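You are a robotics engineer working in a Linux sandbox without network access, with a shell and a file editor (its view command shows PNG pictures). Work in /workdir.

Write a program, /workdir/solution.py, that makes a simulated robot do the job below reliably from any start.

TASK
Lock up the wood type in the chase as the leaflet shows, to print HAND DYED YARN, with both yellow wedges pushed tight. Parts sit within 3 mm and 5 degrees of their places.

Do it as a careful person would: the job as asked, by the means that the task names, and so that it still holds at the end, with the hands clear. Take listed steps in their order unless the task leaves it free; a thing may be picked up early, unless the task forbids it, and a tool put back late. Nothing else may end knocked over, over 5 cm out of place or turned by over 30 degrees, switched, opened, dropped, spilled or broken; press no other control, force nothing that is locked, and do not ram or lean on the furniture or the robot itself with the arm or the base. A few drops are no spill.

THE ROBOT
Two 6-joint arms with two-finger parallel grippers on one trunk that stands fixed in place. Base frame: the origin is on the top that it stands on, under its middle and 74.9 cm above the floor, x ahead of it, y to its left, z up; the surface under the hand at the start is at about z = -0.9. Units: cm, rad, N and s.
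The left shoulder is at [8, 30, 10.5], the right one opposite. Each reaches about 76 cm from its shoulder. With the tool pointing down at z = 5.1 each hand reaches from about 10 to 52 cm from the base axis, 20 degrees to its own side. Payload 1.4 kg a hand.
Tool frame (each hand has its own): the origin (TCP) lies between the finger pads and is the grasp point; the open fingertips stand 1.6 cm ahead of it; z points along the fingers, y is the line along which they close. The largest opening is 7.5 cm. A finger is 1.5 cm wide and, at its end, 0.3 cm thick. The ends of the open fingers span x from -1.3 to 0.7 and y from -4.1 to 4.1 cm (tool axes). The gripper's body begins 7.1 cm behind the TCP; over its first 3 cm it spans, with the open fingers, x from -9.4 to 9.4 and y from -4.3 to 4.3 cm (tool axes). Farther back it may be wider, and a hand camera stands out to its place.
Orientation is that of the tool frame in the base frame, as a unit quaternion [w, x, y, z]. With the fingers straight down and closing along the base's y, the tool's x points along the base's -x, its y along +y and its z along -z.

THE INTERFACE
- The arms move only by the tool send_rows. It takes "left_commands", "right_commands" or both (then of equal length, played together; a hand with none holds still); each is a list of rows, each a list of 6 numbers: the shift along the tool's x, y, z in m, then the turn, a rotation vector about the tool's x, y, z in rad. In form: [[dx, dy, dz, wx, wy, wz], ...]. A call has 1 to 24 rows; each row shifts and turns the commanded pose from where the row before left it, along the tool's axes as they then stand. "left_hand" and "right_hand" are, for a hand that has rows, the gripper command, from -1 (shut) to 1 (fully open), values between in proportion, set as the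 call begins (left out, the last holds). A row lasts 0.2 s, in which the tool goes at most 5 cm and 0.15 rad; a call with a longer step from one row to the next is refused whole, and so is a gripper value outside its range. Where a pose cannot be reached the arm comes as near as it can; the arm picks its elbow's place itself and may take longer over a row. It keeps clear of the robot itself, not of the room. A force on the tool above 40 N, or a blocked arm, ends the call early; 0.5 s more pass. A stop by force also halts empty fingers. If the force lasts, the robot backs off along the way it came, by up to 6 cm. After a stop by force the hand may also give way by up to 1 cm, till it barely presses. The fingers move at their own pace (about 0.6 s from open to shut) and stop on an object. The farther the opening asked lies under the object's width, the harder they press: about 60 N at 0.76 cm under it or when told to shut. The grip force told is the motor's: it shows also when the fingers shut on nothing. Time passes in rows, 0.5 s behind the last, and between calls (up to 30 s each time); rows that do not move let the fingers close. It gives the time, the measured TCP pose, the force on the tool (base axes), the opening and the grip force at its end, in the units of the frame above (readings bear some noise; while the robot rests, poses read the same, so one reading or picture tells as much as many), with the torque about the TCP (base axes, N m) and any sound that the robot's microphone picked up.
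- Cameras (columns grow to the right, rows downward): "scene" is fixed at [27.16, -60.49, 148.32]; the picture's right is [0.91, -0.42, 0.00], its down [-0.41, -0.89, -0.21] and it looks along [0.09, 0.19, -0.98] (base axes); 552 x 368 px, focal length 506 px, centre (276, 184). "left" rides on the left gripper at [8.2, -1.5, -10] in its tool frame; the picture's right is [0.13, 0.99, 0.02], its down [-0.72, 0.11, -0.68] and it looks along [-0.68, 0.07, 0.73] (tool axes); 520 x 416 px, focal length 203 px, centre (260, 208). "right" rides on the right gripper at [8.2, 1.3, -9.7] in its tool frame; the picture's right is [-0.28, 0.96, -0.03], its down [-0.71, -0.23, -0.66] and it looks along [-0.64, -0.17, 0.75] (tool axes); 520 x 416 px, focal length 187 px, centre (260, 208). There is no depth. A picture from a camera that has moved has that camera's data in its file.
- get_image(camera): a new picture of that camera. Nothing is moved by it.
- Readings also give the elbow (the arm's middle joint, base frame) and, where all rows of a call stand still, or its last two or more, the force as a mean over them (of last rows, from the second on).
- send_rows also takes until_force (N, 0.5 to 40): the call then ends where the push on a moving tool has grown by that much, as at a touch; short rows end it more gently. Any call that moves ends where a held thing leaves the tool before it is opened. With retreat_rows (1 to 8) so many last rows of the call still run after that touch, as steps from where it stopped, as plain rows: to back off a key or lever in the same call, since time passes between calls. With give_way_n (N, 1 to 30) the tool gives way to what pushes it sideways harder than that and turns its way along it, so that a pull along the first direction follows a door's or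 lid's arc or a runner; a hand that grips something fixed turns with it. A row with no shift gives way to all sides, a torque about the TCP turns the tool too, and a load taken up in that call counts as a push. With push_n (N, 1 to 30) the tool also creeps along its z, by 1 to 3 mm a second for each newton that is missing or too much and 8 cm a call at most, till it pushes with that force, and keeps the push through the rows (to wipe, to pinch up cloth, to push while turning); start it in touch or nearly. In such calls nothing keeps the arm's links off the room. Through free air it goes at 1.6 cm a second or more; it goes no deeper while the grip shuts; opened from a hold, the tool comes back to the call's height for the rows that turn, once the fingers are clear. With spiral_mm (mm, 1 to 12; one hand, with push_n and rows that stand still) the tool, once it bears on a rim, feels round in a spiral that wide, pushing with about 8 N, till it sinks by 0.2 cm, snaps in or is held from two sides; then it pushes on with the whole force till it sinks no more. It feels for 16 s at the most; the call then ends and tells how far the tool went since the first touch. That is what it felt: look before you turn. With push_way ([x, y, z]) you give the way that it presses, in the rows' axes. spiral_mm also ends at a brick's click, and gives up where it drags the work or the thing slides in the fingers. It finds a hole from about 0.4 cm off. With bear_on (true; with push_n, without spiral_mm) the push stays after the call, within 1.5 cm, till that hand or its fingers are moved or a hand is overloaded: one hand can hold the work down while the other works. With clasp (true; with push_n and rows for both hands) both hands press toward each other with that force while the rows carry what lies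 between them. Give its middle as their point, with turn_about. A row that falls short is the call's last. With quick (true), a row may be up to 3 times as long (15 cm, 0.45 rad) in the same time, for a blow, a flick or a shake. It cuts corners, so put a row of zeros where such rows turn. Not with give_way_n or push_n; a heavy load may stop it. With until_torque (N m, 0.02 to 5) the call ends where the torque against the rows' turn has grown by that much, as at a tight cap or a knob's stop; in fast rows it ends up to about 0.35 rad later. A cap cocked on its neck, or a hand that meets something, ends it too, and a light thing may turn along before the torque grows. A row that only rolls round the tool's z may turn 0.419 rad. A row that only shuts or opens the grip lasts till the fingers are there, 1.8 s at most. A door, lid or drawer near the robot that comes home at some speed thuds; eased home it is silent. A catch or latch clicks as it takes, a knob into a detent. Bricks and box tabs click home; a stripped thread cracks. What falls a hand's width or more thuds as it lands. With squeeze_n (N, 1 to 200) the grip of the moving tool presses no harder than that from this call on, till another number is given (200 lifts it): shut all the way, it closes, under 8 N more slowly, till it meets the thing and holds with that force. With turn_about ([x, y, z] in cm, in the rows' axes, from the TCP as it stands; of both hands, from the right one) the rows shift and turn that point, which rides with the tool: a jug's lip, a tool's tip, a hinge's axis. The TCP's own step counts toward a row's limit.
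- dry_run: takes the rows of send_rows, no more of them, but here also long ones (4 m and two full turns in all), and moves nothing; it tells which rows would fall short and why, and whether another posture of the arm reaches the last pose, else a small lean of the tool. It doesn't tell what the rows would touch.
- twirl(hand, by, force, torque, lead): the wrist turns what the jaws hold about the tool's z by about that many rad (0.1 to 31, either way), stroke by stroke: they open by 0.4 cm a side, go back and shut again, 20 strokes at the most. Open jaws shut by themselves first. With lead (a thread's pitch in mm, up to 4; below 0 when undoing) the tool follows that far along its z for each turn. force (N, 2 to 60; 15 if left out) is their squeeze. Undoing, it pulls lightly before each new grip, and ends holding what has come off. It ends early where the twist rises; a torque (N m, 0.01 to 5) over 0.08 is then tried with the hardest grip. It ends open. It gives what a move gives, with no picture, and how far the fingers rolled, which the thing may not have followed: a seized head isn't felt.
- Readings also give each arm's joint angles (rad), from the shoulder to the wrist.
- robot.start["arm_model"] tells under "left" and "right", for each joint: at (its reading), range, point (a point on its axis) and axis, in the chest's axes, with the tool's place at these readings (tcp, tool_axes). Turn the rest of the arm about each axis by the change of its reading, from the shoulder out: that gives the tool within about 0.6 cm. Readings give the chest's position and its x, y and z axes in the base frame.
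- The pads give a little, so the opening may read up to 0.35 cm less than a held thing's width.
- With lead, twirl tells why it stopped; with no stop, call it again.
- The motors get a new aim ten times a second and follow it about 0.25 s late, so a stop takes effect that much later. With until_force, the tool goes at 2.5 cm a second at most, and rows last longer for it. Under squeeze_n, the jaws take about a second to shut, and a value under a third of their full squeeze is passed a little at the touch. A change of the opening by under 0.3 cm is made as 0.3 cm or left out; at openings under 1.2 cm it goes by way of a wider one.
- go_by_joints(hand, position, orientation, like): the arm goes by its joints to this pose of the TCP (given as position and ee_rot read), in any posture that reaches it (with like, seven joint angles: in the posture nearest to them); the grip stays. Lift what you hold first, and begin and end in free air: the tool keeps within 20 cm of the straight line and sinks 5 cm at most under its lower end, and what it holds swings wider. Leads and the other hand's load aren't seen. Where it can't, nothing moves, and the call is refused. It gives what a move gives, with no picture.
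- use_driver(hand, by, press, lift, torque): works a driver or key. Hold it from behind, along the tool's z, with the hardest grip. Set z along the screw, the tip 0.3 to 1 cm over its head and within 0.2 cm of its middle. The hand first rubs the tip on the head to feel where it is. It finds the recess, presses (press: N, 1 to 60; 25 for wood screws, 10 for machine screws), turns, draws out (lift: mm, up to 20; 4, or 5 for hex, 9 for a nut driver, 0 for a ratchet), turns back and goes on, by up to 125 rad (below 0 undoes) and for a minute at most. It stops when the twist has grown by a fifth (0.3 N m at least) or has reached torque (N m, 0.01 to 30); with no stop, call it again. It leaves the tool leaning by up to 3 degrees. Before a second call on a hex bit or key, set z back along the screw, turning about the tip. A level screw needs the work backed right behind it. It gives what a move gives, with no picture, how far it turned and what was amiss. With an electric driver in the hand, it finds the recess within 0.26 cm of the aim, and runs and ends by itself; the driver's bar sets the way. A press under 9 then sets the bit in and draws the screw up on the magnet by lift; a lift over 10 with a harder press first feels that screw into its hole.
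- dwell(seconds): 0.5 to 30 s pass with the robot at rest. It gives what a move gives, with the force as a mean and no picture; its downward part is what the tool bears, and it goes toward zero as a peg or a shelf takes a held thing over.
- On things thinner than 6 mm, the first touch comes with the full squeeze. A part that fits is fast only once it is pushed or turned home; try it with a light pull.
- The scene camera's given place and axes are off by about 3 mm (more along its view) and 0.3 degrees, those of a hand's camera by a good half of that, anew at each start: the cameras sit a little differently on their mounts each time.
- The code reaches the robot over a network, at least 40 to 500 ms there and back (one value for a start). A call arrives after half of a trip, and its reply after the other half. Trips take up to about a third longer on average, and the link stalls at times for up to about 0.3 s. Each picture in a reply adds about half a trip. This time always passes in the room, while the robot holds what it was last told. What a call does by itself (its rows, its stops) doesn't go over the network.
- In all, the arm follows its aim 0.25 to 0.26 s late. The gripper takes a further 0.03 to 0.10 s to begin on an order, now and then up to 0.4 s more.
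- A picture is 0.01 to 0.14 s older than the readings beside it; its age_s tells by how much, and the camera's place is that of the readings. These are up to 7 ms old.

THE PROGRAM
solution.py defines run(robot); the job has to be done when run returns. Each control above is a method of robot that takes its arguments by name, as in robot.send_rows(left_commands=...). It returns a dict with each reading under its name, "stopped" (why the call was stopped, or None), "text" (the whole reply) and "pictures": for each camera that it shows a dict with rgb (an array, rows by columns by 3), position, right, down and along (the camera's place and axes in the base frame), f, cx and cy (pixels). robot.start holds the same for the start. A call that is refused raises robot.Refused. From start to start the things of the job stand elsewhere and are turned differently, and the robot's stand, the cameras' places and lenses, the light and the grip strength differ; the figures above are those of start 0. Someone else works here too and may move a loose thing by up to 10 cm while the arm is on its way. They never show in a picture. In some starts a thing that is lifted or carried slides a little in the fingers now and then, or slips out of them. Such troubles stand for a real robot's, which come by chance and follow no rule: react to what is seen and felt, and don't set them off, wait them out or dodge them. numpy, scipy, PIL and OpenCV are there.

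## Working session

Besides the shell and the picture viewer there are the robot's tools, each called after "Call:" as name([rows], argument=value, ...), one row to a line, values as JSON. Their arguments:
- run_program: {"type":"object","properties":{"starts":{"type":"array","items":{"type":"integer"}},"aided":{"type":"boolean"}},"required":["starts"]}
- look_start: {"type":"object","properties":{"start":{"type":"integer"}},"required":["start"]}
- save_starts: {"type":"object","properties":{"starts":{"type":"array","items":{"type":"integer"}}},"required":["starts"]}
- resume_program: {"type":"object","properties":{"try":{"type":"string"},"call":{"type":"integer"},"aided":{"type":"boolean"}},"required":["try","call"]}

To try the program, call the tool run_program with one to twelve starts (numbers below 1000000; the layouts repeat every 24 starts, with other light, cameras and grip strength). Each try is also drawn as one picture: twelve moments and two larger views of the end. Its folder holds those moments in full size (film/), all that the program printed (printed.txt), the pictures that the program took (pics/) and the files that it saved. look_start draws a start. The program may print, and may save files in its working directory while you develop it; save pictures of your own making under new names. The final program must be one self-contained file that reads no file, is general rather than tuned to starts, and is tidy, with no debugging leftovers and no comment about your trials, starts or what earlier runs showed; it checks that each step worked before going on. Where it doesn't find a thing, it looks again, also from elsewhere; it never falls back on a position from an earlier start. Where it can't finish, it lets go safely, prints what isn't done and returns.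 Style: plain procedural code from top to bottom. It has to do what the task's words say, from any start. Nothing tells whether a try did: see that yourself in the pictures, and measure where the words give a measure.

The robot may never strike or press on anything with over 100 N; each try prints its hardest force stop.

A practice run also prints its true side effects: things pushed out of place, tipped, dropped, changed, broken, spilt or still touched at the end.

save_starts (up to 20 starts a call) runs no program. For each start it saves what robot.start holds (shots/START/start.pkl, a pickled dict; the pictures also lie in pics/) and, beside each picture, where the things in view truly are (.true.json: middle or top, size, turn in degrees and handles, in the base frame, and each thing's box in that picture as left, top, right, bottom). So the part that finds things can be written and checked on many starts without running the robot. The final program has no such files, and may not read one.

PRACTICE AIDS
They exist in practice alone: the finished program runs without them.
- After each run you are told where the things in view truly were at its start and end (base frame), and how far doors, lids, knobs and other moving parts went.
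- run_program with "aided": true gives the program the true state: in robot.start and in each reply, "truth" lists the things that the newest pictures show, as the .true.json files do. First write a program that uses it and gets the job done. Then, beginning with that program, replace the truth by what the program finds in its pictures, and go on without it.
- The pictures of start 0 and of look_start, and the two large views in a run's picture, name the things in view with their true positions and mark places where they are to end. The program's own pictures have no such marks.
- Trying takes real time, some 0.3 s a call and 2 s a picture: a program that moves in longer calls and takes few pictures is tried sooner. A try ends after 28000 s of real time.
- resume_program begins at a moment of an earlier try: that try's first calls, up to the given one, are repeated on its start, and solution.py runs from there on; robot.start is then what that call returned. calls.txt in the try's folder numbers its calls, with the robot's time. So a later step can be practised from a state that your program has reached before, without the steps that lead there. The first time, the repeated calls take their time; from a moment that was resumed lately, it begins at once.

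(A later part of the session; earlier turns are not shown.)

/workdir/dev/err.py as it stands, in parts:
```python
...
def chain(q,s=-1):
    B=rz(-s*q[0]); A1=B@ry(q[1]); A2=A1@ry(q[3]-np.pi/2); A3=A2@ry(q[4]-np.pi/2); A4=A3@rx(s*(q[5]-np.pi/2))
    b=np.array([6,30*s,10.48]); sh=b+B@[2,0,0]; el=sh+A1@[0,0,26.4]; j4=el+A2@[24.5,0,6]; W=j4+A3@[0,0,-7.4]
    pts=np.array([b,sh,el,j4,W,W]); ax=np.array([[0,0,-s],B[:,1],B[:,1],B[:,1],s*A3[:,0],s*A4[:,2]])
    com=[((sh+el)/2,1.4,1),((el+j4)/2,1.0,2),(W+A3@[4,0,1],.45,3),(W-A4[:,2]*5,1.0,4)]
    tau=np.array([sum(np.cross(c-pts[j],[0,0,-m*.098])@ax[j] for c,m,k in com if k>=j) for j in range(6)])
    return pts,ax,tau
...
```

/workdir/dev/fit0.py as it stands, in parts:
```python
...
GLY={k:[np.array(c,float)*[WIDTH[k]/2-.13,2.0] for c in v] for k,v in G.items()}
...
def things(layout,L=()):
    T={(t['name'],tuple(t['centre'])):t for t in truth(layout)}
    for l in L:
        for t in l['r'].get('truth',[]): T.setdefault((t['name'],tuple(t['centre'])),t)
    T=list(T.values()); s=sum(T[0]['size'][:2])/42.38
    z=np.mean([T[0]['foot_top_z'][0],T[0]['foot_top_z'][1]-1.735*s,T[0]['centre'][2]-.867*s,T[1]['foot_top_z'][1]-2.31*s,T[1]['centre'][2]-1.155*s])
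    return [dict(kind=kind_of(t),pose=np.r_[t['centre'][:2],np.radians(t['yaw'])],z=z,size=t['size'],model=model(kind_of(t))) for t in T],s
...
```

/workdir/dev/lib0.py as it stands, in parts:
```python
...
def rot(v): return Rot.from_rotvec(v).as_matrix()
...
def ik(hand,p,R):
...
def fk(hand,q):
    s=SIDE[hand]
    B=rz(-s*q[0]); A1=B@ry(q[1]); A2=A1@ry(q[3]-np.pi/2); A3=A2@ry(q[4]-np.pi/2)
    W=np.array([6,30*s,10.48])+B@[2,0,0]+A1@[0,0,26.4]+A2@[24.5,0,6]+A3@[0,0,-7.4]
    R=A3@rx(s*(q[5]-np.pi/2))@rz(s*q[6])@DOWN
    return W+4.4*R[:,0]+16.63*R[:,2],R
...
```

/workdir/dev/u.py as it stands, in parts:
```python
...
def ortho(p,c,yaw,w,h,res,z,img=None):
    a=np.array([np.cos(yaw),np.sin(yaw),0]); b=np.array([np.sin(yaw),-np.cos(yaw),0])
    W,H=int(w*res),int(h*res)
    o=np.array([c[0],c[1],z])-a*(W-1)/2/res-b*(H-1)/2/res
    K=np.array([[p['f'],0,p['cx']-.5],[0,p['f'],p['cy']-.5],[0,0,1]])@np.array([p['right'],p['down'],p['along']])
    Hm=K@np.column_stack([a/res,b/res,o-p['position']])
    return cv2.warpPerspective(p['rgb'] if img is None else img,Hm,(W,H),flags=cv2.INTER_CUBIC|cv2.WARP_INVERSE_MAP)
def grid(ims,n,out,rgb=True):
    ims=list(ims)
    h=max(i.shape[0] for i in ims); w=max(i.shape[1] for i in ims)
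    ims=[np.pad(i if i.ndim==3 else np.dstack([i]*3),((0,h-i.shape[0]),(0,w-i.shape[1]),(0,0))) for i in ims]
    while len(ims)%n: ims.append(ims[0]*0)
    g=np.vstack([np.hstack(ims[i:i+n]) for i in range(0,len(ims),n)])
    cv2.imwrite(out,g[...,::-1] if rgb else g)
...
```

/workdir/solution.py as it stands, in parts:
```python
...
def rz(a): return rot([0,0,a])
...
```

```bash
cd /workdir; cat > dev/ba.py <<'E'
import sys; sys.path.insert(0,'/workdir/dev')
from fit0 import *
exec(open('dev/err.py').read().split('def blocks')[0].split("F=pickle")[1].split('\n',1)[1])
F=pickle.load(open('dev/fits.pkl','rb'))
J6=[0,1,3,4,5,6]
def solve(run,use,noise):
    fs=[f for f in F[run] if np.median(abs(f['r']))<.5 and len(f['r'])>100]; T=fs[0]['T']
    sg=dict(off=[.5,.5,.5,2,2,2],sag=[1]*4,back=[.2]*6,gs=[.3]*4,mp=[.3]*3,mr=[.3]*3,bp=[.5]*3,br=[.4]*2,f=[2],k1=[3],pp=[3,3],s=[.3],z=[.03],dil=[.1]*4,px=[.5],top=[.2]*3,th=[.03,.03,.3]*len(T))
    ix={};n=0
    for k,v in sg.items(): ix[k]=np.arange(n,n+len(v)); n+=len(v)
    sig=np.concatenate([np.array(v)*(1 if k in use else 1e-4) for k,v in sg.items()]+[noise]*len(fs)); x=np.zeros(len(sig))
    def res(f,x,e):
        g=lambda k:x[ix[k]]
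        q=f['q'].copy(); tau=f.setdefault('tau',None)
        if tau is None: tau=f['tau']=chain(q)[2]
        dq=g('off')+e+g('back')*np.sign(f['q']-f['qp'])[J6]; dq[1:5]+=g('sag')*tau[1:5]/[6,4,1,1]+g('gs')*np.tanh(tau[1:5]/.1)
        q0=ik('right',*f['tool']); q=q0.copy(); q[J6]+=np.radians(dq); p,R=fk('right',q); p0,R0=f['tool']
        Rb=rot(np.radians([*g('br'),0])); p=Rb@(p-[6,-30,0])+[6,-30,0]+g('bp'); R=Rb@R
        cp=p+R@(R0.T@(f['nom'][0]-p0)+g('mp')); cR=(R@rot(np.radians(g('mr')))@R0.T@f['nom'][1].T).T
        c=np.array([[*t['pose'][:2],t['z']] for t in T])[f['J']]; th=g('th').reshape(-1,3)[f['J']]
        L=(f['X']-c)*(1+g('s')/100); X=c+L+np.c_[th[:,:2],np.full(len(c),g('z'))]+np.cross([0,0,1],L)*np.radians(th[:,2:])
        cls=np.where(f['J']>0,0,np.where(f['I']>=208,3,np.where(L[:,2]>1,1,2)))
        X[:,2]+=np.r_[0,g('top')][cls]
        d=(X-cp)@cR.T; u=d[:,:2]/d[:,2:]; u=u*(1+g('f')/100+g('k1')/100*(u**2).sum(1)[:,None])
        return ((f['view']['c']+g('pp')+f['view']['f']*u-f['uv'])*f['n']).sum(1)+g('dil')[cls]*f['K']+g('px')
    for it in range(9):
        H=np.diag(sig**-2.); b=x/sig**2; R=[]
        for i,f in enumerate(fs):
            ii=np.r_[[k for k in range(n) if sig[k]>1e-3 and (k<ix['th'][0] or (k-ix['th'][0])//3 in f['J'])],n+6*i+np.arange(6)].astype(int); fun=lambda x:res(f,x,x[ii[-6:]])
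            r=fun(x); R.append(r)
            if it<2: f['A']=np.stack([(fun(x+1e-3*(np.arange(len(x))==k))-r)/1e-3 for k in ii],1)
            A=f['A']; w=1/(1+(r/(.7 if it>2 else (100,5,2)[it]))**2)*4
            H[np.ix_(ii,ii)]+=A.T@(A*w[:,None]); b[ii]+=A.T@(w*r)
        x-=np.linalg.solve(H,b)
    R=np.concatenate(R); print(run,'med %.3f'%np.median(abs(R)),'noise',x[n:].reshape(-1,6).std(0),*[f'{k}{x[ix[k]]}' for k in sg if k in use and k!='th'])
if __name__=='__main__':
  for run in list(F)[:4]:
    base='off sag back gs mp mr s z dil px top th bp br'.split()
    solve(run,base+['f','k1','pp'],[.1]*6)
    solve(run,base,[.1]*6)
E
export OMP_NUM_THREADS=1; time python3 dev/ba.py
```

```text
008_start24 med 0.217 noise [0.1  0.06 0.21 0.23 0.09 0.06] off[-0.07  0.42  0.16 -3.1  -0.65 -0.38] sag[ 0.17 -0.04  0.73 -0.12] back[-0.13  0.03  0.1  -0.13 -0.08 -0.03] gs[0.15 0.06 0.11 0.07] mp[ 0.12 -0.17 -0.35] mr[ 0.23 -0.28  0.03] bp[-1.02 -0.11  0.03] br[-0.19 -0.97] f[0.] k1[-0.04] pp[-0.12  0.22] s[-0.56] z[-0.] dil[ 0.01  0.02 -0.01  0.02] px[0.2] top[0.09 0.31 0.22]
008_start24 med 0.219 noise [0.1  0.06 0.2  0.23 0.09 0.06] off[-0.07  0.45  0.18 -3.19 -0.64 -0.39] sag[ 0.16 -0.01  0.77 -0.1 ] back[-0.13  0.03  0.09 -0.13 -0.08 -0.03] gs[0.16 0.06 0.12 0.08] mp[ 0.12 -0.16 -0.32] mr[ 0.21 -0.23  0.02] bp[-1.02 -0.1   0.09] br[-0.18 -0.99] s[-0.57] z[-0.] dil[ 0.01  0.02 -0.01  0.02] px[0.19] top[0.1  0.32 0.22]
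008_start5 med 0.284 noise [0.07 0.26 0.14 0.3  0.21 0.23] off[-0.38  0.38 -0.94 -1.83 -1.91 -0.89] sag[-0.13  1.01 -0.69  0.3 ] back[-0.11 -0.   -0.1  -0.41 -0.06  0.09] gs[ 0.14 -0.34  1.09  0.2 ] mp[0.19 0.2  0.21] mr[ 0.64 -0.15 -0.05] bp[-0.4  -0.27  0.25] br[-0.45 -0.54] f[-0.48] k1[-0.25] pp[ 0.18 -0.2 ] s[-1.93] z[-0.] dil[ 0.06  0.22  0.11 -0.08] px[-0.26] top[-0.1   0.06  0.04]
008_start5 med 0.284 noise [0.09 0.26 0.14 0.3  0.2  0.23] off[-0.44  0.49 -1.04 -1.88 -1.94 -0.94] sag[-0.1   1.09 -0.62  0.43] back[-0.13 -0.01 -0.09 -0.39 -0.06  0.08] gs[ 0.18 -0.37  1.11  0.23] mp[0.24 0.21 0.2 ] mr[ 0.66 -0.18 -0.05] bp[-0.43 -0.26  0.33] br[-0.41 -0.75] s[-1.86] z[-0.] dil[ 0.06  0.22  0.11 -0.07] px[-0.27] top[-0.1   0.1   0.04]
008_start17 med 0.237 noise [0.07 0.2  0.07 0.19 0.12 0.08] off[ 0.33  0.05  0.36 -1.31  1.73 -2.14] sag[ 0.15 -0.02  0.47 -0.34] back[-0.1  -0.09 -0.04  0.08 -0.05 -0.04] gs[ 0.02  0.13  0.34 -0.04] mp[ 0.3  -0.05 -0.47] mr[ 0.23 -0.33 -0.03] bp[-0.1   0.45  0.07] br[ 0.35 -0.44] f[0.19] k1[-0.01] pp[0.04 0.67] s[-0.98] z[-0.] dil[ 0.    0.04 -0.01  0.  ] px[0.38] top[0.03 0.29 0.21]
008_start17 med 0.238 noise [0.07 0.2  0.07 0.19 0.12 0.08] off[ 0.33  0.05  0.38 -1.42  1.72 -2.15] sag[ 0.13  0.03  0.51 -0.3 ] back[-0.1  -0.09 -0.05  0.07 -0.05 -0.04] gs[ 0.02  0.14  0.36 -0.03] mp[ 0.27 -0.05 -0.4 ] mr[ 0.22 -0.17 -0.04] bp[-0.1   0.46  0.15] br[ 0.35 -0.42] s[-0.97] z[-0.] dil[ 0.    0.05 -0.01  0.  ] px[0.38] top[0.03 0.3  0.21]
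005_start13 med 0.280 noise [0.15 0.15 0.07 0.12 0.11 0.19] off[ 0.17  0.2  -0.13 -3.64  0.34 -1.27] sag[ 0.03  0.81 -0.99  0.02] back[-0.12 -0.03 -0.04  0.1   0.05 -0.05] gs[ 0.07 -0.05 -0.11  0.02] mp[-0.07  0.13 -0.16] mr[-0.04  0.66 -0.04] bp[-1.23  0.03  0.47] br[ 0.44 -0.36] f[-1.06] k1[0.07] pp[ 0.41 -2.24] s[-0.45] z[-0.] dil[-0.01  0.01 -0.07 -0.02] px[0.4] top[0.09 0.29 0.18]
005_start13 med 0.277 noise [0.15 0.15 0.07 0.12 0.12 0.18] off[ 0.19  0.04 -0.17 -3.56  0.35 -1.23] sag[ 0.12  0.77 -0.87  0.02] back[-0.11 -0.05 -0.02  0.08  0.03 -0.06] gs[ 0.02 -0.06 -0.12  0.02] mp[ 0.06  0.1  -0.46] mr[ 0.04 -0.02 -0.03] bp[-1.23  0.01  0.29] br[ 0.41 -0.32] s[-0.39] z[-0.] dil[-0.01  0.01 -0.07 -0.01] px[0.38] top[0.07 0.29 0.17]
real	0m8.477s
user	0m8.336s
sys	0m0.067s
```

```bash
cd /workdir
python3 - <<'E'
import sys; sys.path.insert(0,'/workdir/dev')
from fit0 import *
F=pickle.load(open('dev/fits.pkl','rb'))
acc={k:[] for k in GLY}
for run,fs in F.items():
    for f in fs:
        v=f['view']; p=dict(position=v['p'],right=v['R'][0],down=v['R'][1],along=v['R'][2],f=v['f'],cx=260,cy=208,rgb=v['rgb'])
        for j in set(f['J'])-{0}:
            t=f['T'][j]; m=f['J']==j
            if m.sum()<.85*len(t['model'][0]) or np.median(f['K'][m])<5.5 or np.median(abs(f['r'][m]))>.6: continue
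            s=f['s']; o=ortho(p,t['pose'],t['pose'][2],5.001*s,5.001*s,80/s,t['z']+2.31*s).astype(np.float32)
            tm=np.ones((400,400),np.float32); cv2.fillPoly(tm,[(c*[80,-80]+199.5).round().astype(np.int32) for c in GLY[t['kind']]],0)
            g=o[...,0]; lo=np.median(g[tm==0]); g=np.clip((g-lo)/(.8*lo+10),0,1)
            try: _,W=cv2.findTransformECC(tm,g,np.eye(2,3,dtype=np.float32),cv2.MOTION_EUCLIDEAN,(3,50,1e-5),None,15)
            except cv2.error: continue
            acc[t['kind']].append((np.percentile(f['K'][m],20)**3,cv2.warpAffine(o*50/lo,W,(400,400),flags=cv2.INTER_LINEAR|cv2.WARP_INVERSE_MAP)))
ims=[]
for k,a in acc.items():
    print(k,len(a),end=' ')
    m=np.clip(sum(w*o for w,o in a)/sum(w for w,o in a)*1.5,0,255).astype(np.uint8)
    cv2.polylines(m,[(c*[80,-80]+199.5).round().astype(np.int32) for c in GLY[k]],True,(0,255,0)); ims.append(m)
L=pickle.load(open('runs/005_start13/log.pkl','rb')); fs={f['i']:f for f in F['005_start13']}
def P(v): return dict(position=v['p'],right=v['R'][0],down=v['R'][1],along=v['R'][2],f=v['f'],cx=260,cy=208,rgb=v['rgb'])
def bp(v,u,w,z):
    r=v['R'].T@[(u-259.5)/v['f'],(w-207.5)/v['f'],1]; return v['p']+r*(z-v['p'][2])/r[2]
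for i,u,w in ((17,160+187/1.6,246+48/1.6),(21,160+208/1.6,246+70/1.6)):
    v=fs[i]['view']; c=bp(v,519-u,415-w,1.97); ims.append(np.clip(ortho(P(v),c,0,5.001*1.078,5.001*1.078,80/1.078,1.97)*1.4,0,255).astype(np.uint8))
L=pickle.load(open('runs/007_start27/log.pkl','rb'))
a=L[14]['r']['pictures']['left']['rgb'][::-1,::-1]; g=lambda a:cv2.resize((255*(a/255.)**.6).astype(np.uint8),(400,400),interpolation=cv2.INTER_CUBIC)
ims.append(g(a[336:416,325:405]))
a=pickle.load(open('runs/008_start17/log.pkl','rb'))[1:]; 
f=max(F['008_start17'],key=lambda f:np.sum(f['K'][(f['J']==0)&(f['X'][:,2]<0)]**2)); m=(f['J']==0)&(f['X'][:,2]<0); u=np.clip(f['uv'][m][f['K'][m].argmax()].astype(int),50,[470,366])
ims.append(g(f['view']['rgb'][u[1]-50:u[1]+50,u[0]-50:u[0]+50][::-1,::-1]))
ims.append(g(cv2.imread('runs/004_start3/pics/005_right.png')[::-1,::-1,::-1][316:416,160:260]))
grid(ims,4,'v/a.png')
E
```

```text
A 22 N 26 H 18 D 41 Y 21 E 4 R 13 
```

View /workdir/v/a.png

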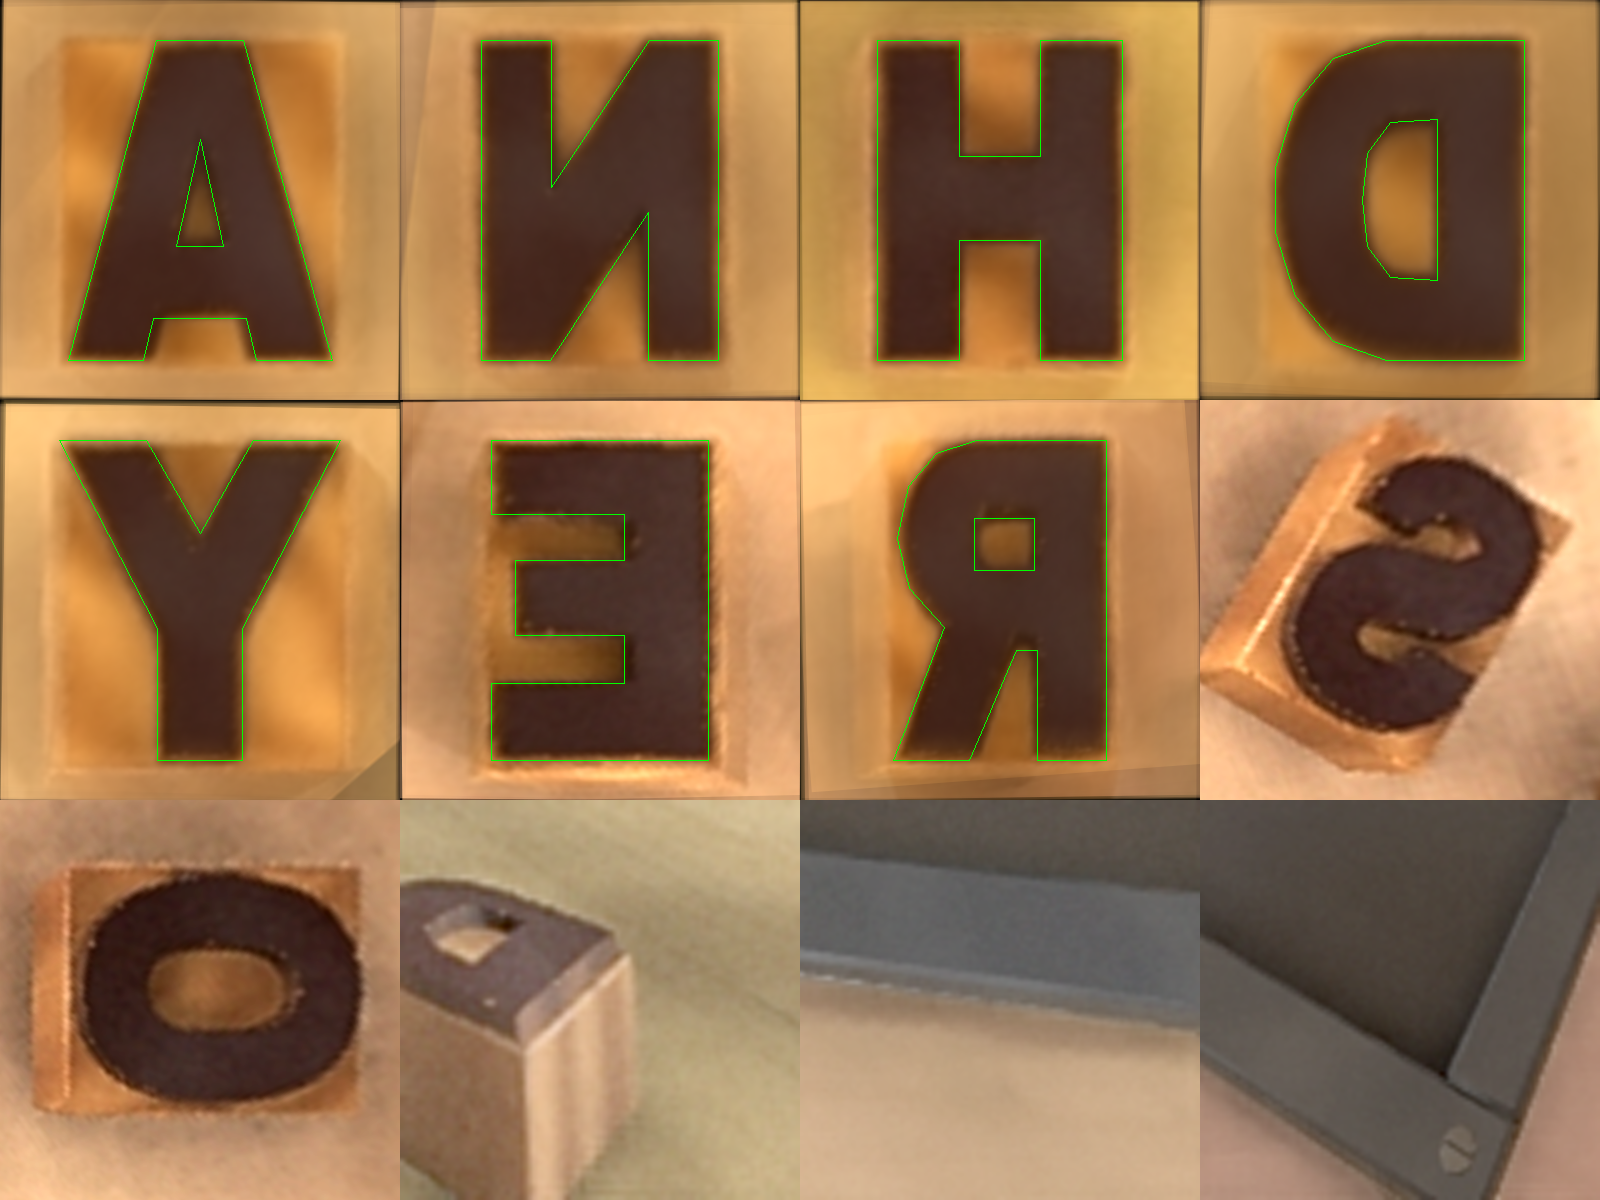

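```bash
cd /workdir
mkdir -p src; python3 - <<'E'
import sys; sys.path.insert(0,'/workdir/dev')
from fit0 import *
S=np.array([(1357,505),(1385,470),(1430,455),(1485,468),(1525,503),(1540,550),(1525,597),(1490,630),(1440,638),(1385,626),(1358,640),(1390,675),(1422,648),(1473,676),(1440,718),(1395,730),(1340,712),(1303,670),(1297,618),(1325,567),(1370,545),(1470,556),(1480,540),(1450,518),(1410,535)])*[1,-1.]
S=S@rz(np.radians(31)).T[:2,:2]; S-=(S.min(0)+S.max(0))/2; S*=1.97/S[:,1].max()
print((S*100).round().astype(int).ravel().tolist())
for k,cs in GLY.items():
    print(k,[(c*[96.5 if k in 'AY' else 99,98.5]).round().astype(int).ravel().tolist() for c in cs])
E
```

```text
[-133, 61, -125, 123, -82, 173, -7, 197, 66, 184, 117, 139, 133, 72, 115, 8, 61, -37, -13, -62, -35, -98, 28, -117, 47, -62, 127, -59, 118, -133, 73, -179, -5, -197, -79, -173, -123, -116, -127, -35, -89, 23, 38, 82, 39, 108, -13, 112, -48, 64]
A [[-159, -197, -68, -197, -56, -146, 56, -146, 68, -197, 159, -197, 53, 197, -53, 197], [-29, -57, 29, -57, 0, 75]]
N [[-146, 197, -60, 197, -60, 16, 61, 197, 146, 197, 146, -197, 60, -197, 60, -16, -61, -197, -146, -197]]
H [[-151, 197, -50, 197, -50, 53, 50, 53, 50, 197, 151, 197, 151, -197, 50, -197, 50, -49, -50, -49, -50, -197, -151, -197]]
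D [[154, 197, 154, -197, -16, -197, -82, -174, -130, -119, -154, -40, -154, 40, -130, 119, -82, 174, -16, 197], [47, 100, 47, -100, -12, -95, -40, -57, -47, 0, -40, 57, -12, 95]]
Y [[-169, 197, -64, 197, 0, 82, 64, 197, 169, 197, 51, -35, 51, -197, -51, -197, -51, -35]]
E [[-134, 197, 134, 197, 134, -197, -134, -197, -134, -103, 30, -103, 30, -44, -104, -44, -104, 48, 30, 48, 30, 105, -134, 105]]
R [[132, 197, 132, -197, 47, -197, 47, -62, 20, -62, -38, -197, -132, -197, -69, -34, -112, 14, -127, 76, -114, 140, -78, 181, -29, 197], [-31, 101, 42, 101, 42, 37, -31, 37]]
```

```bash
cd /workdir && ls && ls dev src runs && cat dev/lib0.py
```

```text
dev
mont.py
pics
runs
shots
solution.py
src
start0
up.py
v
dev:
ba.py
e1.py
e2.py
e3.py
e4.py
err.py
fit0.py
fits.pkl
k0.py
leaf.py
lib0.py
u.py

runs:
002_start1
004_start3
005_start13
007_start27
008_start17
008_start24
008_start36
008_start5

src:
import numpy as np, cv2, pickle
from scipy.spatial.transform import Rotation as Rot
np.set_printoptions(precision=2,suppress=True,linewidth=160)
SIDE={'left':1,'right':-1}
DOWN=np.diag([-1.,1.,-1.])
def rot(v): return Rot.from_rotvec(v).as_matrix()
def rz(a): return rot([0,0,a])
def ry(a): return rot([0,a,0])
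def rx(a): return rot([a,0,0])
def ik(hand,p,R):
    s=SIDE[hand]
    W=p-4.4*R[:,0]-16.63*R[:,2]-[6,30*s,10.48]
    yaw=np.arctan2(W[1],W[0])
    phi,a,b=Rot.from_matrix(rz(-yaw)@R@DOWN).as_euler('YXZ')
    r=np.hypot(W[0],W[1])-2+7.4*np.sin(phi); z=W[2]+7.4*np.cos(phi)
    d=np.hypot(r,z); L1,L2=26.4,25.224
    if d>L1+L2-.05: return None
    q1=np.arctan2(r,z)-np.arccos((L1*L1+d*d-L2*L2)/(2*L1*d))
    q3=np.pi-np.arccos((L1*L1+L2*L2-d*d)/(2*L1*L2))+np.arctan2(6,24.5)
    return np.array([-s*yaw,q1,0,q3,phi-q1-q3+np.pi,np.pi/2+s*a,s*b])
def fk(hand,q):
    s=SIDE[hand]
    B=rz(-s*q[0]); A1=B@ry(q[1]); A2=A1@ry(q[3]-np.pi/2); A3=A2@ry(q[4]-np.pi/2)
    W=np.array([6,30*s,10.48])+B@[2,0,0]+A1@[0,0,26.4]+A2@[24.5,0,6]+A3@[0,0,-7.4]
    R=A3@rx(s*(q[5]-np.pi/2))@rz(s*q[6])@DOWN
    return W+4.4*R[:,0]+16.63*R[:,2],R
def pose(r,hand): return np.array(r[hand+'_position']),Rot.from_quat(np.roll(r[hand+'_ee_rot'],-1)).as_matrix()
S={}
LOG=[]
def init(robot):
    S['robot']=robot; S['r']=robot.start
    S['cmd']={h:pose(robot.start,h) for h in SIDE}
def send(hand,poses,**kw):
    p0,R0=S['cmd'][hand]; rows=[]
    for p,R in poses:
        rows.append([*(R0.T@(p-p0)/100),*Rot.from_matrix(R0.T@R).as_rotvec()]); p0,R0=p,R
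    for i in range(0,len(rows),24):
        S['r']=S['robot'].send_rows(**{hand+'_commands':[[float(v) for v in r] for r in rows[i:i+24]]},**kw)
        if S['r']['stopped']: print('STOP',S['r']['stopped']); break
    S['cmd'][hand]=(p0,R0)
    return S['r']
def line(hand,p,R=None,step=4.,**kw):
    p0,R0=S['cmd'][hand]; p=np.array(p,float); R=R0 if R is None else R
    w=Rot.from_matrix(R0.T@R).as_rotvec()
    n=int(max(np.linalg.norm(p-p0)/step,np.linalg.norm(w)/.14))+1
    return send(hand,[(p0+(p-p0)*t,R0@rot(w*t)) for t in np.arange(1,n+1)/n],**kw)
def jmove(hand,p,R,**kw):
    q0=ik(hand,*S['cmd'][hand]); q1=ik(hand,np.array(p,float),R)
    for n in range(1,200):
        ps=[fk(hand,q0+(q1-q0)*t) for t in np.arange(n+1)/n]
        if all(np.linalg.norm(a[0]-b[0])<4.5 and Rot.from_matrix(a[1].T@b[1]).magnitude()<.145 for a,b in zip(ps,ps[1:])): break
    return send(hand,ps[1:],**kw)
def rep(hand,tag=''):
    p,R=pose(S['r'],hand); pc,Rc=S['cmd'][hand]
    print(tag,'t',S['r']['clock'],'cmd',pc,'err',p-pc,'rot',np.degrees(Rot.from_matrix(R@Rc.T).as_rotvec()),'F',S['r'][hand+'_wrist_force'],'gap',S['r'][hand+'_finger_gap'],S['r'][hand+'_gripper_force'])
def snap(cam,tag=''):
    r=S['robot'].get_image(camera=cam)
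    LOG.append(dict(tag=tag,cam=cam,r=r,last={k:v for k,v in S['r'].items() if k!='pictures'},cmd=dict(S['cmd'])))
    return r
def dump(): pickle.dump(LOG,open('log.pkl','wb'))
```

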